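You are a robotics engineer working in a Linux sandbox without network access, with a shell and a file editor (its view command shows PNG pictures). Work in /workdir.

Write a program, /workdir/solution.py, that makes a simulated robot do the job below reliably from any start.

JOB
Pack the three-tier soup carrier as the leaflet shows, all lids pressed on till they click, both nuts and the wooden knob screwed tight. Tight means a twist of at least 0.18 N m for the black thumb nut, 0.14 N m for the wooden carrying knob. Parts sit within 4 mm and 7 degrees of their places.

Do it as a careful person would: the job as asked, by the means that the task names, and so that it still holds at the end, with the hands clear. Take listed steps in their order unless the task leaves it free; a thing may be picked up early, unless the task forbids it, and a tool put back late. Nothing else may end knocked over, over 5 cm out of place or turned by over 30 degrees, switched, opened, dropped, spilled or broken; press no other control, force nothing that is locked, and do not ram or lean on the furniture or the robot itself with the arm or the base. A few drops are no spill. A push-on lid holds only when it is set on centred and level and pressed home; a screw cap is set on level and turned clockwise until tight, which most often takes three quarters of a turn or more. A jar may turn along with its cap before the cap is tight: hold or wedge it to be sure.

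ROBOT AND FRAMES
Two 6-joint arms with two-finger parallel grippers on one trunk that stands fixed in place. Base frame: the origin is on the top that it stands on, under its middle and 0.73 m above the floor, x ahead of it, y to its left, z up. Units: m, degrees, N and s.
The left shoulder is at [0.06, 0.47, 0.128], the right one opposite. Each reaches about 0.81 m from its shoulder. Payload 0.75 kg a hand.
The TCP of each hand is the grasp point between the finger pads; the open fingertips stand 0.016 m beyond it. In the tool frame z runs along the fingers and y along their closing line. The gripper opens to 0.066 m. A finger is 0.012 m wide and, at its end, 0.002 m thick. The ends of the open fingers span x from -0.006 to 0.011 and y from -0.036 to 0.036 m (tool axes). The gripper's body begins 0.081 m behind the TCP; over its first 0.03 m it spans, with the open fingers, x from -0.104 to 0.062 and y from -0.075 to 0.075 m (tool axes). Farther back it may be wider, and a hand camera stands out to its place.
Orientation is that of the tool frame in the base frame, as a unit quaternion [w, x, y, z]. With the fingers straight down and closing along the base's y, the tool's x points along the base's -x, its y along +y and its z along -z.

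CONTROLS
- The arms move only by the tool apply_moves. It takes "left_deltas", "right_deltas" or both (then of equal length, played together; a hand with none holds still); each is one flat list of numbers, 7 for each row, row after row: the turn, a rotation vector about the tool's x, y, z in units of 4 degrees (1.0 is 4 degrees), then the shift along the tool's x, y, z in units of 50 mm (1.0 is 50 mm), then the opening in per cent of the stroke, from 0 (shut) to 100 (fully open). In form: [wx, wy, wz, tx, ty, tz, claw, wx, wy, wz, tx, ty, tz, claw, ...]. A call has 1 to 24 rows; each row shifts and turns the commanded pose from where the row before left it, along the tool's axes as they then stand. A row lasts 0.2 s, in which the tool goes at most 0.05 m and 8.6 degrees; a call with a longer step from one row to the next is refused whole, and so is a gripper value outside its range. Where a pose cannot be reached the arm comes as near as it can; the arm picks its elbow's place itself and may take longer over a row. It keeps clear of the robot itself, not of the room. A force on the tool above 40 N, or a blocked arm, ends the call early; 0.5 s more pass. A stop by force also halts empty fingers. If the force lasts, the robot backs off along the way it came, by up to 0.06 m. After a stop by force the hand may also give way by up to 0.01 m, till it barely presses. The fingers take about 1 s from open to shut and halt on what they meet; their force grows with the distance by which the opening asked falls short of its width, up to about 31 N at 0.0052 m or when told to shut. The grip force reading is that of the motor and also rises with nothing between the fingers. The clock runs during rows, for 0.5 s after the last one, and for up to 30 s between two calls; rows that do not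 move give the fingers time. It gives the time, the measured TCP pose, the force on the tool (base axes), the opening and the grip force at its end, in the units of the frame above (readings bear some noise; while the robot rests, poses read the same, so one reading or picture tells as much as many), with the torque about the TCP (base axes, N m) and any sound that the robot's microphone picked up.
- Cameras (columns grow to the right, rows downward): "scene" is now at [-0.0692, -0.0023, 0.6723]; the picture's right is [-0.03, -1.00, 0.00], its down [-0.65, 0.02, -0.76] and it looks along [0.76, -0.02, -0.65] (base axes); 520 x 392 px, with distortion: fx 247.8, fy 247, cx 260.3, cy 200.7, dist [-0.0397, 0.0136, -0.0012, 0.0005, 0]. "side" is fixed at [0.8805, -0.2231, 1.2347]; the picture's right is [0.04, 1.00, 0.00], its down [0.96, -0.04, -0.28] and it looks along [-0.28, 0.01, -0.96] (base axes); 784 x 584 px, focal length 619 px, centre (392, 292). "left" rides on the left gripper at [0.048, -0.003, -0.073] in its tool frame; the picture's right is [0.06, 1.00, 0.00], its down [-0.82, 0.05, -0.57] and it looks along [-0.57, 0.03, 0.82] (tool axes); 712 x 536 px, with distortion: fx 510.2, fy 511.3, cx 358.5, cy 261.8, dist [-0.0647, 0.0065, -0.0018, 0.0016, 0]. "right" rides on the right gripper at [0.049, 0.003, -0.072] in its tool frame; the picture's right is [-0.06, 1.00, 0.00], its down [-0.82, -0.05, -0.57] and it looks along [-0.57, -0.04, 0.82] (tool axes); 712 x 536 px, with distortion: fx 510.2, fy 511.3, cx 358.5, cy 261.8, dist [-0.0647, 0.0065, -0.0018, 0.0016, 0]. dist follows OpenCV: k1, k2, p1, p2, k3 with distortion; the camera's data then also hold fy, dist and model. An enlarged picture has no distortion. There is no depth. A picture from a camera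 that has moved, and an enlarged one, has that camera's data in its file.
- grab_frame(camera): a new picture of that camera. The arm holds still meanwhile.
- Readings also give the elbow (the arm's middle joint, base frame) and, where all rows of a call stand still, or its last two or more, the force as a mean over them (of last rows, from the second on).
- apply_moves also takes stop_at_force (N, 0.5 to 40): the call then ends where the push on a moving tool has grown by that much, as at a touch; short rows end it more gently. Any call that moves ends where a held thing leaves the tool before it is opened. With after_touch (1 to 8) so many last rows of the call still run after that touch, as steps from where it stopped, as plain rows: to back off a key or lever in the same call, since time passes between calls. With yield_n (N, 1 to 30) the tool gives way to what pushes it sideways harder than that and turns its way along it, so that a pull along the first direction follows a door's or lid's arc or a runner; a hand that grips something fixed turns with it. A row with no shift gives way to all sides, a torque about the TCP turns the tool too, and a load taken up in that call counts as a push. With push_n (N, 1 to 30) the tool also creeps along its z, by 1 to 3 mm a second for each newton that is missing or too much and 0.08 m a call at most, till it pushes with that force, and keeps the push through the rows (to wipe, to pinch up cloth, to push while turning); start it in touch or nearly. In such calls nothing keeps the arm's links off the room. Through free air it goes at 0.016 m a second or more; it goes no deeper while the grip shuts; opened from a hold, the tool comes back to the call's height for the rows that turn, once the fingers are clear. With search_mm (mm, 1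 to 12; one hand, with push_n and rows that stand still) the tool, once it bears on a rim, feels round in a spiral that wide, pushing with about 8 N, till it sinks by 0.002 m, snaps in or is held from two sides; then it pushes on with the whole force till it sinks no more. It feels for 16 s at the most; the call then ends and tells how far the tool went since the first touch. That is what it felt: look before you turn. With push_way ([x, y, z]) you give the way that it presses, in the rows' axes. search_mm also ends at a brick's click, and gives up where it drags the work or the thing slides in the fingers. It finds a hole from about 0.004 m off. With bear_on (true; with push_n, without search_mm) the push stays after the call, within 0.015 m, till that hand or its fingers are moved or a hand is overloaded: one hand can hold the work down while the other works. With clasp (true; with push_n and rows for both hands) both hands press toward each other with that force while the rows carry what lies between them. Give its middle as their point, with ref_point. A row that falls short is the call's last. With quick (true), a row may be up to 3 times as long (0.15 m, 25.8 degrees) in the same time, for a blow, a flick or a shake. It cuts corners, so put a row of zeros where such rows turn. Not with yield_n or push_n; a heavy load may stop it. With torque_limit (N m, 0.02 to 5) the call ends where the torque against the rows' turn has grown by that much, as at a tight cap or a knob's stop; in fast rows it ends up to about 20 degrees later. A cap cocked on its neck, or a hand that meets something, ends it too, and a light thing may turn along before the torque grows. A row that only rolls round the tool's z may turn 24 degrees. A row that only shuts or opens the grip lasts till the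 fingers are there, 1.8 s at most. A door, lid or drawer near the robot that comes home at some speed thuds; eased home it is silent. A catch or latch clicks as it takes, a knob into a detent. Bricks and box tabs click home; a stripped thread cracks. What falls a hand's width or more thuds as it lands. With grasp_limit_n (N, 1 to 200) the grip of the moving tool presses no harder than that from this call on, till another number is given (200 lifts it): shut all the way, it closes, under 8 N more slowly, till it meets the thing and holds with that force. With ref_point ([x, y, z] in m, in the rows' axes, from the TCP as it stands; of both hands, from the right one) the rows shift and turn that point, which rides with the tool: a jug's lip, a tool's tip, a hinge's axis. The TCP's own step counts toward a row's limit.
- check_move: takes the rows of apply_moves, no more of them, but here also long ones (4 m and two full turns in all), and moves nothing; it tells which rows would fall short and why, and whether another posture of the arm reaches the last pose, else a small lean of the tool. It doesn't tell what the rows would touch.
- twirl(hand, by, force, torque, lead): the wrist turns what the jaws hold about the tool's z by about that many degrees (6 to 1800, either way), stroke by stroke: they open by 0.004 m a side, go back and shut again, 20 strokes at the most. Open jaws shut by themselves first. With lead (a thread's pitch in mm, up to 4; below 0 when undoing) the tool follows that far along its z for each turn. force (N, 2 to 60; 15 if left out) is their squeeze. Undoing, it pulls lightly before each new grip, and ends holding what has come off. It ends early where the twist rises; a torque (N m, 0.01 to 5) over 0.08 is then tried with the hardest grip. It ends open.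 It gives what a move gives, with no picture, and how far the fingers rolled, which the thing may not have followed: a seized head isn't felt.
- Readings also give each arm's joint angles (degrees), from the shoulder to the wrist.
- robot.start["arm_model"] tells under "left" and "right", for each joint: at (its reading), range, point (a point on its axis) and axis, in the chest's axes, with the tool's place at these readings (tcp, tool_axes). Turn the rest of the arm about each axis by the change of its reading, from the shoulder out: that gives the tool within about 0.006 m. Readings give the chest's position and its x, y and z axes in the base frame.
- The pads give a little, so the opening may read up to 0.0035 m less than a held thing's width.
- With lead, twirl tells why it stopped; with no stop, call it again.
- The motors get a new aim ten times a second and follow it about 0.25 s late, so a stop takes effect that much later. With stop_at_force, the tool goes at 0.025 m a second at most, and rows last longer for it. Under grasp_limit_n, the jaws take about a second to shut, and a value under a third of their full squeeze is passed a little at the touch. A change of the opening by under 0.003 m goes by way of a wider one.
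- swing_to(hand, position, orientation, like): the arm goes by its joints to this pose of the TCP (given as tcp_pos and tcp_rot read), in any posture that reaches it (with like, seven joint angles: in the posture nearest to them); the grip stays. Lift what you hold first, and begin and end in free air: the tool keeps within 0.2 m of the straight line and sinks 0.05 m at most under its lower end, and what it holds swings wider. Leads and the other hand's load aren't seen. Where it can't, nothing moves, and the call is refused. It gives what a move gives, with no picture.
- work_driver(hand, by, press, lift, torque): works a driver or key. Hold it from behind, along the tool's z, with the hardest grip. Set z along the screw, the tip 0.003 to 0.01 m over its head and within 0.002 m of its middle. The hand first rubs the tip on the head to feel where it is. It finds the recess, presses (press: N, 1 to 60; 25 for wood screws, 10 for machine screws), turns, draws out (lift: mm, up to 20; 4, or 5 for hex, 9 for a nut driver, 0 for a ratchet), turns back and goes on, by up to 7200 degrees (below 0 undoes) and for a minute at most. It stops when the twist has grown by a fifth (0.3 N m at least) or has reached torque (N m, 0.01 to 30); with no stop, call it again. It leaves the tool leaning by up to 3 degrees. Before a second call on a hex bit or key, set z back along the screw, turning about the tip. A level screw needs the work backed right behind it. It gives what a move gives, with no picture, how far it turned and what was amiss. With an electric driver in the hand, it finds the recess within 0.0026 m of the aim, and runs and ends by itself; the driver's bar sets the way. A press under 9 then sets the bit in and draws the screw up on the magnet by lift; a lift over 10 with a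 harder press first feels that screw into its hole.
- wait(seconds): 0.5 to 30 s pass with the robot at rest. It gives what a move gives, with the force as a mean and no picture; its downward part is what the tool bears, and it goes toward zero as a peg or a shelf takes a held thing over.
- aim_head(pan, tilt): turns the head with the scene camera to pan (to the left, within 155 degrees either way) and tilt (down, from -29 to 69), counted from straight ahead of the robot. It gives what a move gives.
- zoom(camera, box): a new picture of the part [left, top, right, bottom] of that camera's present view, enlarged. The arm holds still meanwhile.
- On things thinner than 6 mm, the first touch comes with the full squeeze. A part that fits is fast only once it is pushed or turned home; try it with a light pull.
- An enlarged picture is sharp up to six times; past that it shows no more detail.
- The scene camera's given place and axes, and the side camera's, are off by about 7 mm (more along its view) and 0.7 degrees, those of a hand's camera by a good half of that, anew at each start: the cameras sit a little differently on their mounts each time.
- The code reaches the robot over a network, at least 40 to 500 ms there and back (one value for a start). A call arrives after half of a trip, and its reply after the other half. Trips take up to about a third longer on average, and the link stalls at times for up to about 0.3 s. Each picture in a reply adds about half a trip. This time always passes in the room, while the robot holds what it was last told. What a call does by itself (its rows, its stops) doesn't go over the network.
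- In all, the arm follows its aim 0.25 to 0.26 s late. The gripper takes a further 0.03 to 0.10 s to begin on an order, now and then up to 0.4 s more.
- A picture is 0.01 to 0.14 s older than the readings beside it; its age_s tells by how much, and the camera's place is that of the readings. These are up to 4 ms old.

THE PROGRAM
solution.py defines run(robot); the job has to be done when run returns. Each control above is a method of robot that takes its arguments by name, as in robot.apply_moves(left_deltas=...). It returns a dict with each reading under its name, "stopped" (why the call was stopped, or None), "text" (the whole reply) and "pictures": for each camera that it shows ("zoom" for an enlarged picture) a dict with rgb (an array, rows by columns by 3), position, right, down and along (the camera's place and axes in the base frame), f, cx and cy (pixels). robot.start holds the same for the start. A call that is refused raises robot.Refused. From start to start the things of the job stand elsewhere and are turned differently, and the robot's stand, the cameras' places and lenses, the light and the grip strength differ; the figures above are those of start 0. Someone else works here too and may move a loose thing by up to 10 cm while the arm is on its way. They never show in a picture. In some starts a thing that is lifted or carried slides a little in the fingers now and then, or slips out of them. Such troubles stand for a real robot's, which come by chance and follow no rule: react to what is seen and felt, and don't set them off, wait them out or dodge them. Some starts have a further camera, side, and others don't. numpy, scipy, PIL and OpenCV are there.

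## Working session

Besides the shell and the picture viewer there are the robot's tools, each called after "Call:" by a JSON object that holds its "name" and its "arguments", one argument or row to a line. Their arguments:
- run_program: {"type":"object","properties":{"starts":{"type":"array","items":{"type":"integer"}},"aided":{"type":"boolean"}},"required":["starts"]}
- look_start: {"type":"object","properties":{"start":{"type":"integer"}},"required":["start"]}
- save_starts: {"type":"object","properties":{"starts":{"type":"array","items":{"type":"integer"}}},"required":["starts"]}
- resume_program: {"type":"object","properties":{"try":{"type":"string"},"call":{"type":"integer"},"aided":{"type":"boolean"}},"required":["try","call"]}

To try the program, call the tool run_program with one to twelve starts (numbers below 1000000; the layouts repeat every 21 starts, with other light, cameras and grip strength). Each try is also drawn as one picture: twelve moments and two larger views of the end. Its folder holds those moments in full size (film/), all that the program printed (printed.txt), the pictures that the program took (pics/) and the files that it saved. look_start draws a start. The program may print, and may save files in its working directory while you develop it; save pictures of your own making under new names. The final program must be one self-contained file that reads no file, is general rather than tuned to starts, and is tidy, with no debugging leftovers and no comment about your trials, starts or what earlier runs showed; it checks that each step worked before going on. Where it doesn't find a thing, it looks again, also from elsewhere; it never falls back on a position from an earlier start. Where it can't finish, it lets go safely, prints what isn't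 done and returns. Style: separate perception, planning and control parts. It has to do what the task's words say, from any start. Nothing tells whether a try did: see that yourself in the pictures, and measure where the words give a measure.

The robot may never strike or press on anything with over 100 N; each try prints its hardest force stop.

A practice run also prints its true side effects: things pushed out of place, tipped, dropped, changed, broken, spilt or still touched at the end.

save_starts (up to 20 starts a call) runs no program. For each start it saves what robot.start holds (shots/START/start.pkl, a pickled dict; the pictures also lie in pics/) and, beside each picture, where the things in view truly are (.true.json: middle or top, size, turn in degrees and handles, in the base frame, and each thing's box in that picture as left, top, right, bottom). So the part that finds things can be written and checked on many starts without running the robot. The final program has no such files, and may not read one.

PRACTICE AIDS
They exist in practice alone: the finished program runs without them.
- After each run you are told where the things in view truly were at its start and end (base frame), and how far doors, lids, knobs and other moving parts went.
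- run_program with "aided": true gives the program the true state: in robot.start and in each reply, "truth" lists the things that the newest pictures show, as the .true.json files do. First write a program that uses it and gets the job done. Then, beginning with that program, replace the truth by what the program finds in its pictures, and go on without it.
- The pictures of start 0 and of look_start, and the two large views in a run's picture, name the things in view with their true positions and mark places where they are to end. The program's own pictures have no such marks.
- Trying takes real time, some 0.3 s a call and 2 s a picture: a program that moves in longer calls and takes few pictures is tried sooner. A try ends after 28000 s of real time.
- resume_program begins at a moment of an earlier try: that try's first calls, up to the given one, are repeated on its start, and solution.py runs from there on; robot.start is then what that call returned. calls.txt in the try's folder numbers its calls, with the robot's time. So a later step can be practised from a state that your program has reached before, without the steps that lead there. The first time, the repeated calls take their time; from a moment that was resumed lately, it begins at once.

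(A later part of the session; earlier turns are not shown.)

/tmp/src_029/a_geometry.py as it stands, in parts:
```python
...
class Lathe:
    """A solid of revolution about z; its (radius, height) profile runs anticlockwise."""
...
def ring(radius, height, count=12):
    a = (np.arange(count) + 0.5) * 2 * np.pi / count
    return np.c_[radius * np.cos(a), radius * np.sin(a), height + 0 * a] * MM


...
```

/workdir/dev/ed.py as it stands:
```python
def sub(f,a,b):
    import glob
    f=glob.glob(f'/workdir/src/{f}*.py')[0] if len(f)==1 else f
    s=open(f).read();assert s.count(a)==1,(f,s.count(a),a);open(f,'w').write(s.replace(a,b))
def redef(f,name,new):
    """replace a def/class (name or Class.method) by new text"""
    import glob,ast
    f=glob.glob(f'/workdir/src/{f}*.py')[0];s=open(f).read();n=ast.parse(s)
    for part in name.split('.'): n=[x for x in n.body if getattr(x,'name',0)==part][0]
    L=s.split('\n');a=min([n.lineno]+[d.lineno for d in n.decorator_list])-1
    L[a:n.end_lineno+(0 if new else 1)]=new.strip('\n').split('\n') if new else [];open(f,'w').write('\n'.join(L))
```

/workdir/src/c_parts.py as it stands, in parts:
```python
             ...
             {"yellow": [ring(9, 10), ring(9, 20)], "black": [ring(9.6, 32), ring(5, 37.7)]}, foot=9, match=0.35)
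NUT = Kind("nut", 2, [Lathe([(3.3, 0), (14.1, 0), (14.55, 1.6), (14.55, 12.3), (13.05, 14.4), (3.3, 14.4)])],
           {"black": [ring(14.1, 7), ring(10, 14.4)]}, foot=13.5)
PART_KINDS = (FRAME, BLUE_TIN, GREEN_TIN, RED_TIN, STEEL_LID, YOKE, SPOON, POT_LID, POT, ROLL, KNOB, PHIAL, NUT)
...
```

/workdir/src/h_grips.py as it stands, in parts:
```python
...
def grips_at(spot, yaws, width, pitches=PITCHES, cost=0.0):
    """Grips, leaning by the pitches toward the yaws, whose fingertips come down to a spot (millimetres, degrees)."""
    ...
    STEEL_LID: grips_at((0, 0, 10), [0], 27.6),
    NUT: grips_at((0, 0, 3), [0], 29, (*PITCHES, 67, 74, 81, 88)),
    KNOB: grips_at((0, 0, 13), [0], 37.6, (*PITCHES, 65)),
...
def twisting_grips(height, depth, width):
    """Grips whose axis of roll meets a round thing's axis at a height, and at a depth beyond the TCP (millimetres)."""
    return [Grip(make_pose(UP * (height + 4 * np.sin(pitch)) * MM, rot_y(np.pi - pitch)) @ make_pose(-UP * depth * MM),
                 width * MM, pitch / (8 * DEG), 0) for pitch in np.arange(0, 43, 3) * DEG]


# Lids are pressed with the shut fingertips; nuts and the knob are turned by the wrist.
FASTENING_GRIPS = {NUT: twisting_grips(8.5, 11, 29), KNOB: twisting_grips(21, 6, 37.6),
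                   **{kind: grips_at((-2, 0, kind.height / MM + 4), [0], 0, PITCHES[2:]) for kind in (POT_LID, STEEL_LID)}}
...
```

```bash
cd /workdir && cat src/f_world.py; cat sm lr fk py
```

```text
from e_belief import *

# =============================================================================
# Perception: finding and following the things
# =============================================================================

TABLE_LOW, TABLE_HIGH = np.array([0.12, -0.6]), np.array([0.78, 0.6])
SEARCH_CELL = 0.11
ROUGHNESS = {BOARD: 1.5, LEAFLET: 3.0, SPOON: 0.4, HELD_SPOON: 1.5, HOLDER: 0.5, ROLL: 0.3, KNOB: 0.25}
SECOND_THOUGHTS = sigmas(2.5, 2.5, 2, 2)
# A hand's camera sees what that hand holds always from the same side, and so with the same error in depth.
HELD_DEPTH_NOISE = 4 * MM
TABLE_SPOTS = grid(TABLE_LOW, TABLE_HIGH, SEARCH_CELL)


def fit_noise(view, kind, pose):
    """The covariance of the errors that every fit has, however many edges it uses."""
    middle = apply(pose, kind.shape.middle)
    way = middle - view.eye
    blur = ROUGHNESS.get(kind, 0.12) * MM + 0.2 * norm(way) / view.f
    lean = blur / kind.shape.radius
    noise = np.diag(np.repeat([blur, lean], 3) ** 2)
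    noise[:3, :3] += np.outer(way, way) * (1.5 * lean) ** 2
    to_origin = lever(pose[:3, 3] - middle)
    return to_origin @ noise @ to_origin.T


class World:
    """All things, arms and cameras, with one filter over their errors."""

    def __init__(self, arms, cameras):
        self.arms, self.cameras = arms, cameras
        self.things = [Thing(kind) for kind in (BOARD, LEAFLET, RESTS, HELD_SPOON, *PART_KINDS) for _ in range(kind.count)]
        self.filter = Filter([*arms.values(), *cameras.values(), *self.things])

    def of(self, *kinds):
        return [thing for thing in self.things if thing.kind in kinds]

    def known(self):
        return [thing for thing in self.things if thing.found]

    def solids(self, but=None):
        return [(thing.kind.shape, thing.pose) for thing in self.known() if thing is not but and thing.kind is not BOARD]

    def off_board(self, spots):
        """How far spots lie outside the nearer board; below 0 is inside."""
        overs = [np.abs((spots - board.pose[:2, 3]) @ board.pose[:2, :2]) - BOARD_HALF for board in self.of(BOARD) if board.found]
        gaps = [norm(np.maximum(over, 0)) + np.minimum(over.max(-1), 0) for over in overs]
        return np.min([np.ones(spots.shape[:-1]), *gaps], 0)

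    def rests(self, kind, spot, axes):
        """The poses in which a thing with these axes may have come to rest near a spot."""
        gap = self.off_board(spot[:2])
        out = np.r_[self.off_board(spot[:2] + 1e-6 * np.eye(2)) - gap, 0] / 1e-6
        foot = max(kind.foot, 0.012)
        if kind in (BOARD, LEAFLET):
            ways = [(0, np.zeros(3))]
        else:
            ways = [(height, np.zeros(3)) for height, fits in ((BOARD_TOP, gap < 0.008), (0, gap > foot - 0.012)) if fits]
            if -0.008 < gap < foot + 0.012:
                ways += [(BOARD_TOP / span, np.cross(UP, out) * np.arcsin(BOARD_TOP / (span * foot)))
                         for span in (1.1, 1.4, 1.9)]
        if kind is YOKE:
            ways += [(BOARD_TOP + 0.008, axes[:, 1] * lean * DEG) for lean in (0, 5, -5)]
        return [make_pose([*spot[:2], height - (kind.surface @ axes[2]).min()], rotation(lean) @ axes)
                for height, lean in ways]

    def stands_flat(self, kind, pose):
        level = BOARD_TOP * (pose[2, 3] > BOARD_TOP / 2)
        return kind is not SPOON and abs(pose[2, 3] - level) < 2.5 * MM and tilt_of(pose) < 2.5 * MM / kind.radius

    def place(self, thing, pose, view):
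        """Starts afresh with a thing that a view shows at a pose."""
        if self.stands_flat(thing.kind, pose):
            level = BOARD_TOP * (pose[2, 3] > BOARD_TOP / 2)
            pose = make_pose(view.at_height(view.project(pose[:3, 3]), level), rot_z(yaw_of(pose)))
            spread = sigmas(60, 0.2, 0.15, 5)
        else:
            spread = sigmas(60, 3, 0.15 / thing.kind.shape.radius, 8)
        thing.relative, thing.parent = pose, None
        self.filter.forget(thing, spread)
        across = np.linalg.svd([thing.middle - view.eye])[2][1:] @ lever(thing.middle - thing.pose[:3, 3])[:3]
        self.filter.measure(across @ self.filter.between(thing, view.camera), np.zeros(2), np.full(2, 2 * MM))

    def note_seated(self, thing, relative):
        """A part in its seat is level with what it rests on, and at a known height over that."""
        thing.seated = True
        if thing.kind not in (ROLL, SPOON):
            change = np.r_[relative[2, 3] - thing.relative[2, 3], np.cross(thing.relative[:3, 2], UP)[:2]]
            self.filter.measure(np.eye(self.filter.size)[thing.slots][2:5], change, sigmas(0, 0.5, 0.2, 0)[2:5])

    def enter(self, view):
        """Takes over the postures of a view, and gives it the camera's pose and the robot's shapes."""
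        for side, (q, opening) in view.postures.items():
            self.filter.move(self.arms[side], q, opening)
        view.pose = view.camera.pose
        view.robot = [(shape, pose) for arm in self.arms.values() for shape, pose in arm.solids()
                      if arm is not view.camera.parent or shape in FINGERS.values()]

    def shown_share(self, view, thing, detail=None):
        """The share of a thing, or of a detail of it, that lies in a view and is not hidden by others."""
        others = in_the_way(view, self.solids(but=thing), thing.middle, thing.kind.shape.radius)
        return view.visible(apply(thing.pose, (detail or thing.kind).surface[::5]), others).mean()

    def guise(self, view, thing):
        """What a view shows of a thing: the thing as it now looks, a detail, or None."""
        share = self.shown_share(view, thing)
        details = (detail for detail in DETAILS.get(thing.kind, ()) if share < 0.2 and self.shown_share(view, thing, detail) > 0.5
                   and 0.03 < view.depth(apply(thing.pose, detail.shape.middle)) < 0.2)
        return next(details, thing.guise or thing.kind if share > 0.06 else None)

    @contextlib.contextmanager
    def looking_back(self):
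        """Puts the arms back to their present postures after work on earlier views."""
        present = [(arm, arm.q, arm.opening) for arm in self.arms.values()]
        yield
        for posture in present:
            self.filter.move(*posture)

    def learn(self, view, thing, sought):
        """Fits a thing to a view and takes in the result. A sought thing that is not where expected is sought farther off."""
        self.enter(view)
        kind, others = self.guise(view, thing) or thing.kind, self.solids(but=thing)
        slopes, grain = self.filter.between(thing, view.camera), FINEST_GRAIN * (1.7 if thing.kind is ROLL else 1)
        prior = slopes @ self.filter.covariance @ slopes.T + fit_noise(view, kind, thing.pose)
        fit = Fit([view], kind, thing.pose, prior, others, grain)
        if sought and fit.seen > 0.45 and not fit.good:
            wider = prior + slopes[:, thing.slots] * SECOND_THOUGHTS ** 2 @ slopes[:, thing.slots].T
            second = Fit([view], kind, thing.pose, wider, others, grain)
            if second.good and second.seen > 0.4 and (second.quality > fit.quality + 0.15 or fit.surprise > 5):
                self.filter.loosen(thing, SECOND_THOUGHTS)
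                fit, prior = second, wider
        if fit.passable if sought else fit.good:
            if thing.parent and thing.parent is view.camera.parent:
                depth = np.r_[unit(thing.middle - view.eye) * HELD_DEPTH_NOISE, 0, 0, 0]
                fit.weaken(prior, np.outer(depth, depth))
            self.filter.update(slopes, prior, fit.change, fit.information)
        return fit

    def observe(self, view, things, sought=None):
        """Learns from how the things look in a view, from the plainest to the sought one; returns the fit of each."""
        def plainness(thing):
            share = view.visible(apply(thing.pose, thing.kind.surface[::5]), []).mean()
            return (thing is not sought) * share ** 2 * thing.kind.shape.radius ** 0.3 / ROUGHNESS.get(thing.kind, 0.12)

        self.enter(view)
        fits = {thing: self.learn(view, thing, thing is sought) for thing in sorted(things, key=plainness, reverse=True)}
        self.enter(view)
        return fits

    def find_bearings(self, view):
        """Learns roughly where a hand's camera points."""
        self.enter(view)
        _, pose = align(view, [(thing.kind.shape, thing.pose) for thing in self.known()])
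        board = self.of(BOARD)[0]
        spot = view.at_height(view.centre, 0)
        moved = difference(view.pose @ inverse(pose) @ make_pose(spot), make_pose(spot))
        seen = np.kron(np.eye(2), view.pose[:3, :3].T)[[0, 1, 5]]
        slopes = seen @ lever(spot - board.pose[:3, 3]) @ self.filter.between(board, view.camera)
        self.filter.measure(slopes, seen @ moved, np.array([5 * MM, 5 * MM, 1.2 * DEG]))

    def glimpses(self, view, kind, spots, stances):
        """Yields a score, a middle and axes wherever the view hints at a thing near one of the spots."""
        for spot, axes in itertools.product(spots[np.argsort(spots @ view.pose[:2, 2])], stances):
            pose = make_pose([*spot, BOARD_TOP / 2 - (kind.surface @ axes[2]).min()], axes)
            middle = apply(pose, kind.shape.middle)
            if view.shows(middle, -SEARCH_CELL / 2 * view.f / norm(middle - view.eye)):
                patch = view.whole(view.depth(middle) / view.f / max(kind.shape.radius / 30, 1.2 * MM))
                reach = int(0.6 * SEARCH_CELL * patch.f / patch.depth(middle))
                scores = patch.sweep_colours(kind, pose, None, reach)
                if scores.max() > 0.4:
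                    scores = scores * patch.sweep_edges(*patch.outline(kind.shape, pose, None, 4)[1:3], reach)
                    tops = (scores == cv2.dilate(scores, np.ones((15, 15)))) & (scores > max(0.6 * scores.max(), 0.05))
                    for row, column in np.argwhere(tops)[:6]:
                        pixel = patch.project(middle) + [column - reach, row - reach]
                        yield scores[row, column], patch.at_height(pixel, middle[2]), axes

    def examine(self, views, kind, middle, stances):
        """Fits a thing that the first view shows at about middle; returns its match, from 0 to 1, and its pose."""
        things, first = self.solids(), views[0]
        points = apply(make_pose(middle - kind.shape.middle), kind.surface[::4])
        worth = {view: view.visible(points, in_the_way(view, things, middle, kind.shape.radius)).mean() for view in views[1:]}
        views = [first, *sorted((view for view in worth if worth[view] > 0.4), key=worth.get)[-4:]]
        lean = 0.12 / kind.shape.radius if len(views) > 1 else 0.7
        prior = np.diag(sigmas(3, 2.5 if kind in PART_KINDS and len(views) > 1 else 0.3, lean if kind in PART_KINDS else 0.01, 8) ** 2)
        matches = [(0.0, None)]
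        for axes in stances:
            for pose in self.rests(kind, middle, axes):
                there = apply(pose, kind.shape.middle)
                pose = shifted(pose, first.at_height(first.project(middle), there[2]) - there)
                if kind.foot and kind.period:
                    pose = best_turn(first, kind, pose)
                fit = Fit(views, kind, pose, prior, things, 0.7 * MM)
                if fit.seen > 0.3:
                    likely = 1 if self.stands_flat(kind, pose) else 0.96
                    matches.append((likely * fit.quality * np.sqrt(fit.colour()) * min(fit.seen, 1) ** 0.25, fit.pose))
        return max(matches, key=rank)

    def has_room(self, kind, middle):
        points = middle + np.vstack([[0, 0, 0], ring(kind.shape.high[:2].min() / MM / 2, 0, 8)])
        return all(thing.kind.bulk.distance(apply(inverse(thing.pose), points), 0.01) > 0 for thing in self.known()
                   if thing.kind not in (BOARD, HOLDER, RESTS) or kind is BOARD)

    def search(self, kind, views, spots, stances, jointly):
        """Seeks the missing things of a kind near the spots; returns those that it found.

        Hints are examined in all views jointly, or else in the one that gave them.
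        """
        missing = [thing for thing in self.of(kind) if not thing.found]
        for view in views:
            self.enter(view)
        hints = sorted(((*hint, view) for view in views for hint in self.glimpses(view, kind, spots, stances)),
                       key=rank, reverse=True)
        tried, matches, found = [], [], []
        for _, middle, axes, view in hints:
            repeats = sum(norm(middle - other) < 0.015 for other in tried)
            if len(tried) < 5 + 3 * len(missing) and repeats < 2 and self.has_room(kind, middle):
                tried.append(middle)
                others = [other for other in views if jointly and other is not view]
                matches.append((*self.examine([view, *others], kind, middle, [axes]), view))
        for score, pose, view in sorted(matches, key=rank, reverse=True):
            if score > kind.match and len(found) < len(missing) and self.has_room(kind, apply(pose, kind.shape.middle)):
                found.append(missing[len(found)])
                self.enter(view)
                self.place(found[-1], pose, view)
        for view in views if jointly else ():
            self.observe(view, found)
        return found

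    def sketch(self, overview, tiles):
        """Finds what the head's camera shows."""
        self.search(BOARD, [overview], TABLE_SPOTS, [rot_z(turn * DEG) for turn in (-4, 0, 4)], False)
        self.search(LEAFLET, [overview], TABLE_SPOTS, [rot_z(turn * DEG) for turn in range(-18, 19, 3)], False)
        for tile in tiles:
            self.observe(tile, self.known())
        for kind in (HELD_SPOON if kind is SPOON else kind for kind in PART_KINDS):
            self.search(kind, tiles, TABLE_SPOTS, kind.stances(), False)

    def calibrate(self, views):
        """Learns the arms' errors from how their cameras see the things that plainly stand flat."""
        marks = [thing for thing in self.known() if self.stands_flat(thing.kind, thing.pose)]

        def wealth(view):
            self.enter(view)
            return view.visible(np.array([thing.middle for thing in marks]), []).sum()

        for view in sorted(views, key=lambda view: (view.camera.parent is None, wealth(view)), reverse=True):
            self.enter(view)
            if self.filter.doubt(view.camera, None)[3:].max() > 2 * DEG:
                self.find_bearings(view)
            self.observe(view, marks)
        self.refine(views, marks)

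    def review(self, views):
        """Fits each part to all views at once, and gives up those that they do not bear out."""
        for view in views:
            self.enter(view)
        for thing in (thing for thing in self.known() if thing.kind not in (BOARD, LEAFLET)):
            pose, middle, thing.relative = thing.pose, thing.middle, None
            first = max((view for view in views if not view.camera.parent),
                        key=lambda view: view.shows(apply(pose, thing.kind.surface)).mean())
            others = [view for view in views if view.camera.parent]
            score, fitted = self.examine([first, *others], thing.kind, middle, [rot_z(yaw_of(pose))])
            if score > thing.kind.match:
                self.place(thing, fitted, first)
        self.refine(views, self.known())

    def refine(self, views, things):
        """Goes through the views once more, from the present estimate."""
        self.filter.covariance *= 5
        for thing in things:
            flat = self.stands_flat(thing.kind, thing.pose)
            self.filter.forget(thing, sigmas(2, 0.2, 0.15, 2) if flat else sigmas(2, 2, 0.1 / thing.kind.shape.radius, 2))
        for view in views:
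            self.observe(view, things)

    def complete(self, views, spots=TABLE_SPOTS):
        """Seeks all missing things in the views. The yoke's rests lie where it is first seen."""
        with self.looking_back():
            for kind, toppled in itertools.product(PART_KINDS, (False, True)):
                if kind is SPOON and self.of(HELD_SPOON):
                    self.find_spoon(views)
                elif not all(thing.found for thing in self.of(kind)) and not (toppled and kind.radius > 0.03):
                    self.search(kind, views, spots, kind.stances(toppled), True)
        rests, yoke = self.of(RESTS, YOKE)
        if yoke.found and not rests.found:
            rests.relative = yoke.pose

    def find_spoon(self, views):
        """Seeks the spoon and its holder as one thing, and then follows each on its own."""
        holder, spoon = self.of(HELD_SPOON, SPOON)
        if holder.found or self.search(HELD_SPOON, views, TABLE_SPOTS, HELD_SPOON.stances(), True):
            holder.kind, spoon.parent, spoon.relative = HOLDER, holder, np.eye(4)
            self.filter.forget(spoon, sigmas(1, 0.3, 2, 4))
            self.filter.attach(spoon, None)
            for view in views:
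                self.observe(view, [spoon])
#!/bin/bash
# sm run starts...: summary
r=$1;shift
for s in "$@"; do echo "== $s"; grep -E "SEAT [a-z]|UNABLE|stopped|heard" /workdir/runs/${r}_start$s/log.txt | sed -E "s/ [0-9]+s / /; s/\['[a-z_]+', .*//; s/; the commanded.*//; s/TEXT [a-z_]+ //" | cut -c1-100 | awk '{k=$0; sub(/^[0-9]+ /,"",k); if(k!=p)print; p=k}' | head -${N:-9}; done
#!/bin/bash
# lr run start from to
awk -v a=$3 -v b=$4 '$1>=a && $1<=b' /workdir/runs/$1_start$2/log.txt | grep -v MARK | sed -E "s/ [0-9]+s +/ /; s/; the commanded.*//" | cut -c1-${W:-140}
#!/bin/bash
# fk starts...: noisy dry runs on two cores
cd /workdir; echo "$@" | tr ' ' '\n' | xargs -P2 -n1 ./py dev/fake.py > /tmp/fk.txt 2>&1; cut -c1-230 /tmp/fk.txt | head -${N:-36}
#!/bin/bash
cd /workdir; PYTHONPATH=$PYTHONPATH:/workdir/dev exec python "$@"
```

```bash
cd /workdir && cat > /tmp/e.py <<'E'
from ed import *
sub('c','''[Lathe([(3.3, 0), (14.1, 0), (14.55, 1.6), (14.55, 12.3), (13.05, 14.4), (3.3, 14.4)])],
           {"black": [ring(14.1, 7), ring(10, 14.4)]}, foot=13.5)''','''[Lathe([(3.3, 0), (13.1, 0), (14.5, 2.8), (14.5, 14.2), (12.8, 16.1), (3.3, 16.1)])],
           {"black": [ring(14.4, 8), ring(10, 16.1)]}, foot=13.1)''')
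sub('h','NUT: grips_at((0, 0, 3),','NUT: grips_at((0, 0, 4),')
sub('h','twisting_grips(8.5, 11, 29)','twisting_grips(9.3, 11, 29)')
E
./py /tmp/e.py; grep -n "GOOD_FIT\|passable\|def good\|absent" src/d_vision.py; sed -n '/class Fit/,/def colour/p' src/d_vision.py
```

```text
20:GOOD_FIT, FAINT_FIT = 0.5, 0.32
282:    def good(self):
283:        return self.quality > GOOD_FIT and self.seen > 0.15 and self.surprise < 5
286:    def passable(self):
292:    def absent(self):
293:        return self.quality < GOOD_FIT / 2 and self.seen > 0.6
class Fit:
    """The pose near a given one at which a thing's edges best match some views.

    quality tells how much of the visible outline lies on edges, seen how much of it is visible.
    """

    def __init__(self, views, kind, pose, prior, things, finest=FINEST_GRAIN):
        self.quality = self.seen = self.surprise = 0.0
        middle = apply(pose, kind.shape.middle)
        self.kind, self.things = kind, {view: in_the_way(view, things, middle, kind.shape.radius + 0.02) for view in views}
        self.change, spread = rough_shift(views[0], kind, pose, prior, self.things[views[0]])
        stiffness = np.linalg.inv(prior)
        scatter = SCATTER @ np.linalg.cholesky(spread).T
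        doubt = np.sqrt(np.trace(spread[:3, :3]) / 3) + np.sqrt(np.trace(spread[3:5, 3:5]) / 4) * kind.shape.radius
        finest = max(finest, kind.shape.radius / 300)
        for grain, reach, spacing, steps, widths in (
                (max(min(doubt / 3, kind.shape.radius / 25, 1.2 * MM), finest), 9, 5, scatter, (3, 2.4, 1.9, 1.5, 1.2, 1, 1)),
                (finest, 4, 4, scatter[:1], (1.6, 1.2, 1.0, 0.85, 0.7, 0.7))):
            self.pose = changed(pose, self.change)
            self.patches = [patch for view in views if (patch := patch_around(view, kind, self.pose, 2 * MM, grain))]
            edges = self.measure(reach, spacing)
            if len(edges[0]) < 10:
                self.quality = self.seen = 0.0
                return
            step, self.information, self.quality = descend(edges, stiffness, self.change, steps, widths)
            self.change = self.change + step
        self.pose = changed(pose, self.change)
        self.surprise = np.sqrt(self.change @ stiffness @ self.change)

    @property
    def good(self):
        return self.quality > GOOD_FIT and self.seen > 0.15 and self.surprise < 5

    @property
    def passable(self):
        """A faint outline will do, if most of it is seen and it lies about where it was expected."""
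        needed = FAINT_FIT + 0.2 * max(1 - self.seen, 0) + 0.012 * norm(self.change[:3]) / MM
        return self.good or self.quality > needed and self.seen > 0.3 and self.surprise < 3.2

    @property
    def absent(self):
        return self.quality < GOOD_FIT / 2 and self.seen > 0.6

    def weaken(self, prior, noise):
        """Makes the result what it would be if the measurement had this further noise."""
        stiffness, kept = np.linalg.inv(prior), np.linalg.inv(np.eye(6) + self.information @ noise)
        pull, self.information = kept @ (self.information + stiffness) @ self.change, kept @ self.information
        self.change = np.linalg.solve(self.information + stiffness, pull)

    def measure(self, reach, spacing):
        """For each outline point, how it moves across its edge with the pose, and the edges near it."""
        rows, self.seen = [(np.zeros((0, 6)), np.zeros((0, 4)), np.zeros((0, 4)))], 0.0
        for patch in self.patches:
            points, pixels, normals, share = patch.outline(self.kind.shape, self.pose, self.things[patch.view], spacing)
            if len(points):
                pull = np.c_[normals * patch.f, -np.sum(normals * (pixels - patch.centre), 1)]
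                pull = pull @ patch.pose[:3, :3].T / patch.depth(points)[:, None]
                rows.append((np.c_[pull, np.cross(points - self.pose[:3, 3], pull)], *patch.peaks(pixels, normals, reach)))
                self.seen += share
        return [np.vstack(column) for column in zip(*rows)]

    def colour(self):
```

```bash
cd /workdir && cat > /tmp/e.py <<'E'
from ed import *
sub('f','if fit.passable if sought else fit.good:','if fit.passable if sought or kind in DETAILS.get(thing.kind, ()) else fit.good:')
E
./py /tmp/e.py
```

```text
(no output)
```

Call:
{"name": "run_program", "arguments": {
  "starts": [21,22,24,25,26,33,34,35]
}}

```text
start 21: the program ran to its end; ended at 1546 s after 1038 calls; force stops 0; side effects: none; picture: runs/034_start21/film.png
truly, at the start (base frame, m): carrier frame middle [0.51, -0.05, 0.093], turned 90.0 degrees; blue tin middle [0.445, -0.41, 0.034], turned 90.0 degrees; green tin middle [0.63, -0.45, 0.034], turned -112.0 degrees; red soup tin middle [0.372, 0.348, 0.034], turned -65.0 degrees; mini roll middle [0.371, -0.109, 0.015], turned -133.0 degrees; mini roll middle [0.441, -0.202, 0.024], turned 17.0 degrees; mini roll middle [0.715, -0.258, 0.015], turned 21.0 degrees; mini roll middle [0.326, -0.276, 0.015], turned 127.0 degrees; chutney pot middle [0.582, -0.276, 0.024], turned -179.0 degrees; oil phial middle [0.667, 0.199, 0.028], turned 148.0 degrees; chutney pot middle [0.555, -0.204, 0.024], turned 90.0 degrees; oil phial middle [0.505, 0.239, 0.028], turned 171.0 degrees; carrier yoke middle [0.467, 0.143, 0.026], turned 180.0 degrees; carrier spoon middle [0.544, 0.217, 0.083], turned 90.0 degrees; chutney lid middle [0.664, -0.118, 0.008], turned 25.0 degrees; chutney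 lid middle [0.64, -0.203, 0.017], turned 90.0 degrees
truly, at the end (base frame, m): carrier frame middle [0.381, -0.042, 0.093], turned 128.0 degrees; blue tin middle [0.38, -0.043, 0.033], turned -52.0 degrees; green tin middle [0.38, -0.043, 0.079], turned -52.0 degrees; red soup tin middle [0.381, -0.043, 0.125], turned -52.0 degrees; mini roll middle [0.375, -0.078, 0.027], turned -52.0 degrees; mini roll middle [0.384, -0.009, 0.027], turned -49.0 degrees; mini roll middle [0.413, -0.046, 0.027], turned 72.0 degrees; mini roll middle [0.346, -0.039, 0.027], turned 92.0 degrees; chutney pot middle [0.362, -0.021, 0.072], turned -66.0 degrees; oil phial middle [0.411, -0.018, 0.077], turned 139.0 degrees; chutney pot middle [0.397, -0.065, 0.072], turned 24.0 degrees; oil phial middle [0.349, -0.067, 0.077], turned -107.0 degrees; carrier yoke middle [0.382, -0.043, 0.179], turned 128.0 degrees; carrier spoon middle [0.544, 0.217, 0.083], turned 90.0 degrees; chutney lid middle [0.397, -0.065, 0.083], turned -71.0 degrees; chutney lid middle [0.362, -0.021, 0.083], turned -171.0 degrees
('too many')
                                       ^^^^^^^^^^^^^^^^^^^^^^^^^^
KeyError: 'too many'

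start 22: the program ran to its end; ended at 1838 s after 1253 calls; force stops 0; side effects: none; picture: runs/034_start22/film.png
truly, at the start (base frame, m): carrier frame middle [0.457, -0.067, 0.093], turned 88.0 degrees; blue tin middle [0.358, -0.437, 0.034], turned 163.0 degrees; green tin middle [0.561, -0.42, 0.034], turned 90.0 degrees; red soup tin middle [0.316, 0.367, 0.034], turned -119.0 degrees; mini roll middle [0.233, -0.304, 0.015], turned 171.0 degrees; mini roll middle [0.433, -0.231, 0.024], turned 28.0 degrees; mini roll middle [0.456, -0.316, 0.024], turned 93.0 degrees; mini roll middle [0.584, -0.096, 0.015], turned 2.0 degrees; chutney pot middle [0.661, -0.388, 0.02], turned -6.0 degrees; oil phial middle [0.589, 0.029, 0.019], turned -104.0 degrees; chutney pot middle [0.653, -0.071, 0.015], turned 102.0 degrees; oil phial middle [0.44, 0.32, 0.028], turned 115.0 degrees; carrier yoke middle [0.415, 0.105, 0.026], turned -180.0 degrees; carrier spoon middle [0.491, 0.18, 0.083], turned 90.0 degrees; chutney lid middle [0.568, -0.29, 0.017], turned 95.0 degrees; chutney lid middle [0.659, -0.147, 0.008], turned 1.0 degrees
truly, at the end (base frame, m): carrier frame middle [0.394, -0.094, 0.093], turned 118.0 degrees; blue tin middle [0.394, -0.095, 0.033], turned -62.0 degrees; green tin middle [0.394, -0.095, 0.079], turned 118.0 degrees; red soup tin middle [0.393, -0.095, 0.125], turned 118.0 degrees; mini roll middle [0.361, -0.084, 0.027], turned 170.0 degrees; mini roll middle [0.383, -0.128, 0.027], turned 127.0 degrees; mini roll middle [0.405, -0.062, 0.027], turned -60.0 degrees; mini roll middle [0.427, -0.106, 0.027], turned -45.0 degrees; chutney pot middle [0.38, -0.071, 0.072], turned 67.0 degrees; oil phial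 middle [0.429, -0.076, 0.077], turned -105.0 degrees; chutney pot middle [0.407, -0.12, 0.072], turned 115.0 degrees; oil phial middle [0.359, -0.112, 0.077], turned -143.0 degrees; carrier yoke middle [0.396, -0.094, 0.179], turned 118.0 degrees; carrier spoon middle [0.46, -0.058, 0.082], turned 118.0 degrees; chutney lid middle [0.38, -0.071, 0.083], turned -163.0 degrees; chutney lid middle [0.407, -0.12, 0.083], turned -76.0 degrees

start 24: the program ran to its end; ended at 1658 s after 943 calls; force stops 0; side effects: none; picture: runs/034_start24/film.png
truly, at the start (base frame, m): carrier frame middle [0.51, -0.05, 0.093], turned 90.0 degrees; blue tin middle [0.385, -0.475, 0.034], turned 102.0 degrees; green tin middle [0.634, -0.449, 0.034], turned -107.0 degrees; red soup tin middle [0.347, 0.279, 0.032], turned 175.0 degrees; mini roll middle [0.34, -0.316, 0.015], turned 170.0 degrees; mini roll middle [0.381, -0.181, 0.024], turned 131.0 degrees; mini roll middle [0.431, -0.33, 0.024], turned -81.0 degrees; mini roll middle [0.474, -0.205, 0.024], turned 90.0 degrees; chutney pot middle [0.54, -0.18, 0.024], turned 34.0 degrees; oil phial middle [0.387, -0.118, 0.019], turned -29.0 degrees; chutney pot middle [0.674, -0.018, 0.015], turned -67.0 degrees; oil phial middle [0.509, 0.281, 0.028], turned 9.0 degrees; carrier yoke middle [0.466, 0.113, 0.026], turned -179.0 degrees; carrier spoon middle [0.541, 0.19, 0.083], turned 91.0 degrees; chutney lid middle [0.64, -0.273, 0.017], turned 90.0 degrees; chutney lid middle [0.633, -0.192, 0.017], turned 78.0 degrees
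truly, at the end (base frame, m): carrier frame middle [0.398, -0.059, 0.093], turned 102.0 degrees; blue tin middle [0.397, -0.059, 0.033], turned -78.0 degrees; green tin middle [0.397, -0.059, 0.079], turned -78.0 degrees; red soup tin middle [0.397, -0.06, 0.125], turned -78.0 degrees; mini roll middle [0.369, -0.038, 0.027], turned 102.0 degrees; mini roll middle [0.377, -0.086, 0.027], turned 141.0 degrees; mini roll middle [0.416, -0.031, 0.027], turned 126.0 degrees; mini roll middle [0.425, -0.077, 0.027], turned -111.0 degrees; chutney pot middle [0.391, -0.032, 0.072], turned 76.0 degrees; oil phial middle [0.436, -0.05, 0.077], turned -63.0 degrees; chutney pot middle [0.402, -0.087, 0.072], turned -69.0 degrees; oil phial middle [0.36, -0.067, 0.077], turned -158.0 degrees; carrier yoke middle [0.397, -0.06, 0.179], turned 102.0 degrees; carrier spoon middle [0.541, 0.19, 0.083], turned 91.0 degrees; chutney lid middle [0.391, -0.032, 0.083], turned 178.0 degrees; chutney lid middle [0.402, -0.087, 0.083], turned -30.0 degrees
('too many')
                                       ^^^^^^^^^^^^^^^^^^^^^^^^^^
KeyError: 'too many'

start 25: the program ran to its end; ended at 1906 s after 1349 calls; force stops 0; side effects: carrier roll broken; picture: runs/034_start25/film.png
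truly, at the start (base frame, m): carrier frame middle [0.531, -0.066, 0.093], turned -84.0 degrees; blue tin middle [0.326, -0.458, 0.034], turned -29.0 degrees; green tin middle [0.612, -0.442, 0.034], turned 72.0 degrees; red soup tin middle [0.354, 0.353, 0.034], turned -44.0 degrees; mini roll middle [0.373, -0.283, 0.024], turned 86.0 degrees; mini roll middle [0.461, -0.332, 0.024], turned -9.0 degrees; mini roll middle [0.386, -0.013, 0.015], turned -6.0 degrees; mini roll middle [0.356, -0.088, 0.015], turned -16.0 degrees; chutney pot middle [0.526, -0.294, 0.024], turned 86.0 degrees; oil phial middle [0.673, 0.391, 0.019], turned -164.0 degrees; chutney pot middle [0.53, -0.227, 0.024], turned 86.0 degrees; oil phial middle [0.548, 0.27, 0.028], turned 137.0 degrees; carrier yoke middle [0.415, 0.105, 0.026], turned 180.0 degrees; carrier spoon middle [0.492, 0.18, 0.083], turned 90.0 degrees; chutney lid middle [0.382, -0.22, 0.017], turned -18.0 degrees; chutney lid middle [0.615, -0.232, 0.017], turned 86.0 degrees
truly, at the end (base frame, m): carrier frame middle [0.379, -0.092, 0.093], turned -53.0 degrees; blue tin middle [0.378, -0.093, 0.033], turned 127.0 degrees; green tin middle [0.379, -0.093, 0.079], turned 127.0 degrees; red soup tin middle [0.38, -0.094, 0.125], turned -53.0 degrees; mini roll middle [0.344, -0.089, 0.027], turned 37.0 degrees; mini roll middle [0.374, -0.127, 0.027], turned 57.0 degrees; mini roll middle [0.382, -0.059, 0.027], turned -163.0 degrees; mini roll middle [0.413, -0.097, 0.023], turned -166.0 degrees; chutney pot middle [0.363, -0.071, 0.072], turned 168.0 degrees; oil phial middle [0.411, -0.069, 0.077], turned 38.0 degrees; chutney pot middle [0.395, -0.116, 0.072], turned 17.0 degrees; oil phial middle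 [0.349, -0.116, 0.077], turned 69.0 degrees; carrier yoke middle [0.379, -0.093, 0.179], turned 127.0 degrees; carrier spoon middle [0.317, -0.14, 0.082], turned 127.0 degrees; chutney lid middle [0.363, -0.071, 0.083], turned 5.0 degrees; chutney lid middle [0.395, -0.116, 0.083], turned 17.0 degrees

start 26: the program ran to its end; ended at 461 s after 242 calls; force stops 0; side effects: carrier roll is still touched; picture: runs/034_start26/film.png
truly, at the start (base frame, m): carrier frame middle [0.472, -0.006, 0.093], turned 88.0 degrees; blue tin middle [0.35, -0.396, 0.034], turned -92.0 degrees; green tin middle [0.557, -0.438, 0.034], turned -9.0 degrees; red soup tin middle [0.383, 0.415, 0.034], turned -174.0 degrees; mini roll middle [0.626, -0.308, 0.024], turned 174.0 degrees; mini roll middle [0.416, -0.214, 0.024], turned -81.0 degrees; mini roll middle [0.186, -0.228, 0.015], turned 136.0 degrees; mini roll middle [0.335, -0.068, 0.015], turned 92.0 degrees; chutney pot middle [0.534, -0.227, 0.024], turned 170.0 degrees; oil phial middle [0.335, 0.02, 0.019], turned -87.0 degrees; chutney pot middle [0.619, -0.015, 0.015], turned 167.0 degrees; oil phial middle [0.404, 0.208, 0.028], turned 32.0 degrees; carrier yoke middle [0.415, 0.155, 0.026], turned 180.0 degrees; carrier spoon middle [0.492, 0.23, 0.083], turned 90.0 degrees; chutney lid middle [0.636, -0.086, 0.008], turned -161.0 degrees; chutney lid middle [0.559, -0.143, 0.017], turned -100.0 degrees
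truly, at the end (base frame, m): carrier frame middle [0.382, -0.034, 0.093], turned 143.0 degrees; blue tin middle [0.382, -0.035, 0.033], turned 143.0 degrees; green tin middle [0.557, -0.438, 0.034], turned -9.0 degrees; red soup tin middle [0.383, 0.415, 0.034], turned -174.0 degrees; mini roll middle [0.626, -0.308, 0.024], turned 174.0 degrees; mini roll middle [0.416, -0.214, 0.024], turned -81.0 degrees; mini roll middle [0.345, -0.042, 0.026], turned -180.0 degrees; mini roll middle [0.339, -0.181, 0.024], turned 104.0 degrees; chutney pot middle [0.534, -0.227, 0.024], turned 170.0 degrees; oil phial middle [0.47, -0.317, 0.028], turned -132.0 degrees; chutney pot middle [0.619, -0.015, 0.015], turned 167.0 degrees; oil phial middle [0.404, 0.208, 0.028], turned 32.0 degrees; carrier yoke middle [0.415, 0.155, 0.026], turned 180.0 degrees; carrier spoon middle [0.492, 0.23, 0.083], turned 90.0 degrees; chutney lid middle [0.636, -0.086, 0.008], turned -161.0 degrees; chutney lid middle [0.559, -0.143, 0.017], turned -100.0 degrees
/workdir/runs/034_start26/src/c_parts.py:55: RuntimeWarning: divide by zero encountered in power
  stretch = min(width / 2 / kind.radius, 1) ** np.array([-0.16, 0.9, -0.16])
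/workdir/runs/034_start26/src/c_parts.py:56: RuntimeWarning: invalid value encountered in multiply
  return Kind(kind.name, 1, [Hull((corners * stretch + kind.shape.middle) / MM)], {})
qhull.pyx", line 284, in scipy.spatial._qhull._Qhull.__init__
ValueError: Points cannot contain NaN

start 33: the program ran to its end; ended at 2681 s after 1539 calls; force stops 3, the hardest at 40 N; side effects: none; picture: runs/034_start33/film.png
truly, at the start (base frame, m): carrier frame middle [0.548, -0.064, 0.093], turned 90.0 degrees; blue tin middle [0.461, -0.502, 0.034], turned 78.0 degrees; green tin middle [0.675, -0.446, 0.034], turned -57.0 degrees; red soup tin middle [0.375, 0.34, 0.034], turned -138.0 degrees; mini roll middle [0.213, -0.299, 0.015], turned -147.0 degrees; mini roll middle [0.719, -0.232, 0.02], turned 31.0 degrees; mini roll middle [0.387, -0.174, 0.019], turned -11.0 degrees; mini roll middle [0.469, -0.236, 0.024], turned -173.0 degrees; chutney pot middle [0.686, -0.044, 0.015], turned 62.0 degrees; oil phial middle [0.535, 0.289, 0.028], turned 27.0 degrees; chutney pot middle [0.562, -0.228, 0.024], turned 33.0 degrees; oil phial middle [0.374, -0.032, 0.019], turned -138.0 degrees; carrier yoke middle [0.469, 0.115, 0.026], turned -180.0 degrees; carrier spoon middle [0.545, 0.19, 0.083], turned 90.0 degrees; chutney lid middle [0.414, -0.305, 0.017], turned -113.0 degrees; chutney lid middle [0.695, -0.14, 0.008], turned 3.0 degrees
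truly, at the end (base frame, m): carrier frame middle [0.421, -0.096, 0.093], turned 123.0 degrees; blue tin middle [0.42, -0.096, 0.033], turned -57.0 degrees; green tin middle [0.421, -0.096, 0.079], turned -57.0 degrees; red soup tin middle [0.421, -0.097, 0.125], turned -57.0 degrees; mini roll middle [0.387, -0.089, 0.027], turned 173.0 degrees; mini roll middle [0.453, -0.103, 0.027], turned 138.0 degrees; mini roll middle [0.428, -0.063, 0.027], turned 176.0 degrees; mini roll middle [0.414, -0.13, 0.027], turned -63.0 degrees; chutney pot middle [0.436, -0.121, 0.072], turned -9.0 degrees; oil phial middle [0.455, -0.075, 0.077], turned 28.0 degrees; chutney pot middle [0.405, -0.074, 0.072], turned 126.0 degrees; oil phial middle [0.39, -0.117, 0.077], turned -165.0 degrees; carrier yoke middle [0.422, -0.097, 0.179], turned 122.0 degrees; carrier spoon middle [0.549, 0.099, 0.012], turned -24.0 degrees; chutney lid middle [0.405, -0.074, 0.083], turned 10.0 degrees; chutney lid middle [0.436, -0.121, 0.083], turned -72.0 degrees
('too many')
                                       ^^^^^^^^^^^^^^^^^^^^^^^^^^
KeyError: 'too many'

start 34: the program ran to its end; ended at 1648 s after 1086 calls; force stops 0; side effects: none; picture: runs/034_start34/film.png
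truly, at the start (base frame, m): carrier frame middle [0.411, -0.037, 0.093], turned -92.0 degrees; blue tin middle [0.36, -0.485, 0.034], turned -35.0 degrees; green tin middle [0.598, -0.481, 0.034], turned 170.0 degrees; red soup tin middle [0.327, 0.349, 0.034], turned -149.0 degrees; mini roll middle [0.273, -0.325, 0.015], turned 100.0 degrees; mini roll middle [0.382, -0.287, 0.024], turned -28.0 degrees; mini roll middle [0.597, -0.214, 0.024], turned 132.0 degrees; mini roll middle [0.498, -0.224, 0.024], turned 131.0 degrees; chutney pot middle [0.633, -0.07, 0.015], turned -80.0 degrees; oil phial middle [0.532, 0.196, 0.028], turned 19.0 degrees; chutney pot middle [0.625, -0.138, 0.015], turned -169.0 degrees; oil phial middle [0.246, 0.198, 0.019], turned 153.0 degrees; carrier yoke middle [0.466, 0.103, 0.026], turned 9.0 degrees; carrier spoon middle [0.491, 0.18, 0.083], turned 90.0 degrees; chutney lid middle [0.65, -0.363, 0.016], turned 0.0 degrees; chutney lid middle [0.557, -0.02, 0.008], turned 88.0 degrees
truly, at the end (base frame, m): carrier frame middle [0.376, -0.074, 0.093], turned -52.0 degrees; blue tin middle [0.376, -0.073, 0.033], turned 128.0 degrees; green tin middle [0.377, -0.073, 0.079], turned -52.0 degrees; red soup tin middle [0.378, -0.073, 0.125], turned -52.0 degrees; mini roll middle [0.341, -0.067, 0.027], turned 109.0 degrees; mini roll middle [0.379, -0.038, 0.027], turned -34.0 degrees; mini roll middle [0.41, -0.078, 0.027], turned 96.0 degrees; mini roll middle [0.372, -0.108, 0.027], turned -87.0 degrees; chutney pot middle [0.393, -0.096, 0.072], turned -115.0 degrees; oil phial middle [0.407, -0.047, 0.077], turned 71.0 degrees; chutney pot middle [0.359, -0.052, 0.072], turned -70.0 degrees; carrier yoke middle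 [0.377, -0.072, 0.179], turned -52.0 degrees; carrier spoon middle [0.491, 0.18, 0.083], turned 90.0 degrees; chutney lid middle [0.359, -0.052, 0.083], turned 99.0 degrees; chutney lid middle [0.393, -0.096, 0.083], turned 36.0 degrees; soup tin lid middle [0.378, -0.073, 0.157], turned 51.0 degrees
('too many')
                                       ^^^^^^^^^^^^^^^^^^^^^^^^^^
KeyError: 'too many'

start 35: the program ran to its end; ended at 519 s after 244 calls; force stops 0; side effects: carrier roll is still touched; picture: runs/034_start35/film.png
truly, at the start (base frame, m): carrier frame middle [0.46, 0.05, 0.093], turned 90.0 degrees; blue tin middle [0.395, -0.31, 0.034], turned 90.0 degrees; green tin middle [0.615, -0.296, 0.034], turned 90.0 degrees; red soup tin middle [0.448, 0.473, 0.034], turned -87.0 degrees; mini roll middle [0.191, -0.207, 0.015], turned 72.0 degrees; mini roll middle [0.435, -0.146, 0.024], turned -167.0 degrees; mini roll middle [0.329, -0.003, 0.015], turned 48.0 degrees; mini roll middle [0.282, -0.254, 0.015], turned -55.0 degrees; chutney pot middle [0.512, -0.088, 0.024], turned -43.0 degrees; oil phial middle [0.318, 0.33, 0.028], turned 158.0 degrees; chutney pot middle [0.624, -0.041, 0.015], turned 26.0 degrees; oil phial middle [0.613, 0.118, 0.019], turned 157.0 degrees; carrier yoke middle [0.415, 0.205, 0.026], turned -180.0 degrees; carrier spoon middle [0.491, 0.28, 0.083], turned 90.0 degrees; chutney lid middle [0.526, -0.157, 0.017], turned -1.0 degrees; chutney lid middle [0.609, 0.047, 0.008], turned 132.0 degrees
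truly, at the end (base frame, m): carrier frame middle [0.368, 0.086, 0.093], turned 59.0 degrees; blue tin middle [0.368, 0.085, 0.033], turned -120.0 degrees; green tin middle [0.615, -0.296, 0.034], turned 90.0 degrees; red soup tin middle [0.448, 0.473, 0.034], turned -87.0 degrees; mini roll middle [0.381, 0.05, 0.026], turned 143.0 degrees; mini roll middle [0.435, -0.146, 0.024], turned -167.0 degrees; mini roll middle [0.409, 0.308, 0.024], turned 46.0 degrees; mini roll middle [0.282, -0.254, 0.015], turned -55.0 degrees; chutney pot middle [0.512, -0.088, 0.024], turned -43.0 degrees; oil phial middle [0.318, 0.33, 0.028], turned 158.0 degrees; chutney pot middle [0.624, -0.041, 0.015], turned 26.0 degrees; oil phial middle [0.613, 0.118, 0.019], turned 157.0 degrees; carrier yoke middle [0.415, 0.205, 0.026], turned -180.0 degrees; carrier spoon middle [0.491, 0.28, 0.083], turned 90.0 degrees; chutney lid middle [0.526, -0.157, 0.017], turned -1.0 degrees; chutney lid middle [0.609, 0.047, 0.008], turned 132.0 degrees
/workdir/runs/034_start35/src/c_parts.py:55: RuntimeWarning: divide by zero encountered in power
  stretch = min(width / 2 / kind.radius, 1) ** np.array([-0.16, 0.9, -0.16])
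/workdir/runs/034_start35/src/c_parts.py:56: RuntimeWarning: invalid value encountered in multiply
  return Kind(kind.name, 1, [Hull((corners * stretch + kind.shape.middle) / MM)], {})
qhull.pyx", line 284, in scipy.spatial._qhull._Qhull.__init__
ValueError: Points cannot contain NaN
```

```bash
cd /workdir; for s in 21 22 24 25 33 34; do echo "== $s"; grep -E "UNABLE|stopped|heard|FIND|FOUND" runs/034_start$s/log.txt | sed -E "s/ [0-9]+s / /; s/; the commanded.*//; s/TEXT [a-z_]+ //" | cut -c1-130 | awk '{k=$0; sub(/^[0-9]+ /,"",k); if(k!=p)print; p=k}' | head -20; done; for s in 21 22 24 25 33 34; do echo $s $(grep -c "gate True" runs/034_start$s/log.txt) $(grep -c "gate False" runs/034_start$s/log.txt); done
```

```text
== 21
60 UNABLE the roll is not where it was ['f', 'take', 'inspect', 'check_standing']
67 FIND roll [372.9 -117.6 0.0]
70 FOUND roll [363.6 -25.1 -0.0] tilt 0
524 ['heard: snap']
999 UNABLE the fingers missed the nut ['fill', 'screw', 'f', 'stroke']
    rolled, stopped = self.stroke(hand, thing, grip, tool, np.clip(span, -25 * DEG, 25 * DEG) if stops else span, *effort)
== 22
475 ['heard: snap']
892 ['stopped in row 6 (right hand): the torque grew by the amount asked
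900 ['stopped in row 17 (right hand): the torque grew by the amount asked
909 ['stopped in row 4 (right hand): the torque grew by the amount asked
1028 ['stopped in row 5 (right hand): the torque grew by the amount asked
1036 ['stopped in row 11 (right hand): the torque grew by the amount asked
1044 ['stopped in row 10 (right hand): the torque grew by the amount asked
1228 ['stopped in row 23 (right hand): the torque grew by the amount asked
1236 ['stopped in row 5 (right hand): the torque grew by the amount asked
1243 ['stopped in row 3 (right hand): the torque grew by the amount asked
== 24
499 ['heard: snap']
896 UNABLE the fingers missed the nut ['fill', 'screw', 'f', 'stroke']
    rolled, stopped = self.stroke(hand, thing, grip, tool, np.clip(span, -25 * DEG, 25 * DEG) if stops else span, *effort)
== 25
151 UNABLE the fingers missed the roll ['persist', 'set_aside', 'f', 'take']
159 UNABLE the roll is not where it was ['f', 'take', 'inspect', 'check_standing']
177 UNABLE the roll is not where it was ['f', 'take', 'reach_for', 'check_standing']
189 UNABLE the roll is not where it was ['f', 'take', 'inspect', 'check_standing']
413 UNABLE no hand can take the roll ['f', 'fill', 'bring', 'plan_move']
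575 ['heard: snap']
1020 ['stopped in row 6 (right hand): the torque grew by the amount asked
1028 ['stopped in row 18 (right hand): the torque grew by the amount asked
1036 ['stopped in row 4 (right hand): the torque grew by the amount asked
1139 ['stopped in row 3 (right hand): the torque grew by the amount asked
1147 ['stopped in row 10 (right hand): the torque grew by the amount asked
1155 ['stopped in row 4 (right hand): the torque grew by the amount asked
1321 ['stopped in row 2 (right hand): the torque grew by the amount asked
1329 ['stopped in row 10 (right hand): the torque grew by the amount asked
1339 ['stopped in row 3 (right hand): the torque grew by the amount asked
== 33
515 ['heard: snap']
689 ['stopped in row 12 (left hand): the force on the tool passed its limit at 40 N (the readings are from after the stop)
689 UNABLE stopped in row 12 (left hand): the force on the tool passed its limit at 40 N (the readings are from after the stop)
693 ['stopped in row 4 (left hand): the force on the tool passed its limit at 40 N (the readings are from after the stop)
693 UNABLE stopped in row 4 (left hand): the force on the tool passed its limit at 40 N (the readings are from after the stop)
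696 ['the left forearm leant on something, up to 5 N', 'stopped in row 8 (left hand): the force on the tool passed its limit at 40
696 UNABLE stopped in row 8 (left hand): the force on the tool passed its limit at 40 N (the readings are from after the stop)
789 ['the left forearm leant on something, up to 13 N', 'stopped in row 7 (left hand): the arm was blocked
789 UNABLE stopped in row 7 (left hand): the arm was blocked
794 ['the left forearm leant on something, up to 11 N', 'stopped in row 10 (left hand): the arm was blocked
794 UNABLE stopped in row 10 (left hand): the arm was blocked
876 ['heard: snap']
1033 ['stopped in row 11 (right hand): the torque grew by the amount asked
1042 ['stopped in row 9 (right hand): the torque grew by the amount asked
1049 ['stopped in row 8 (right hand): the torque grew by the amount asked
1167 ['stopped in row 3 (right hand): the torque grew by the amount asked
1175 ['stopped in row 6 (right hand): the torque grew by the amount asked
1182 ['stopped in row 5 (right hand): the torque grew by the amount asked
1345 UNABLE the spoon does not go in ['f', 'fill', 'bring', 'insert']
1360 UNABLE the spoon is not where it was ['put_down', 'leave', 'inspect', 'check_standing']
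== 34
458 ['heard: snap']
913 ['stopped in row 23 (right hand): the torque grew by the amount asked
921 ['stopped in row 22 (right hand): the torque grew by the amount asked
928 ['stopped in row 4 (right hand): the torque grew by the amount asked
1049 UNABLE the fingers missed the nut ['fill', 'screw', 'f', 'stroke']
    rolled, stopped = self.stroke(hand, thing, grip, tool, np.clip(span, -25 * DEG, 25 * DEG) if stops else span, *effort)
21 21 1
22 24 8
24 21 0
25 24 4
33 22 12
34 22 2
```

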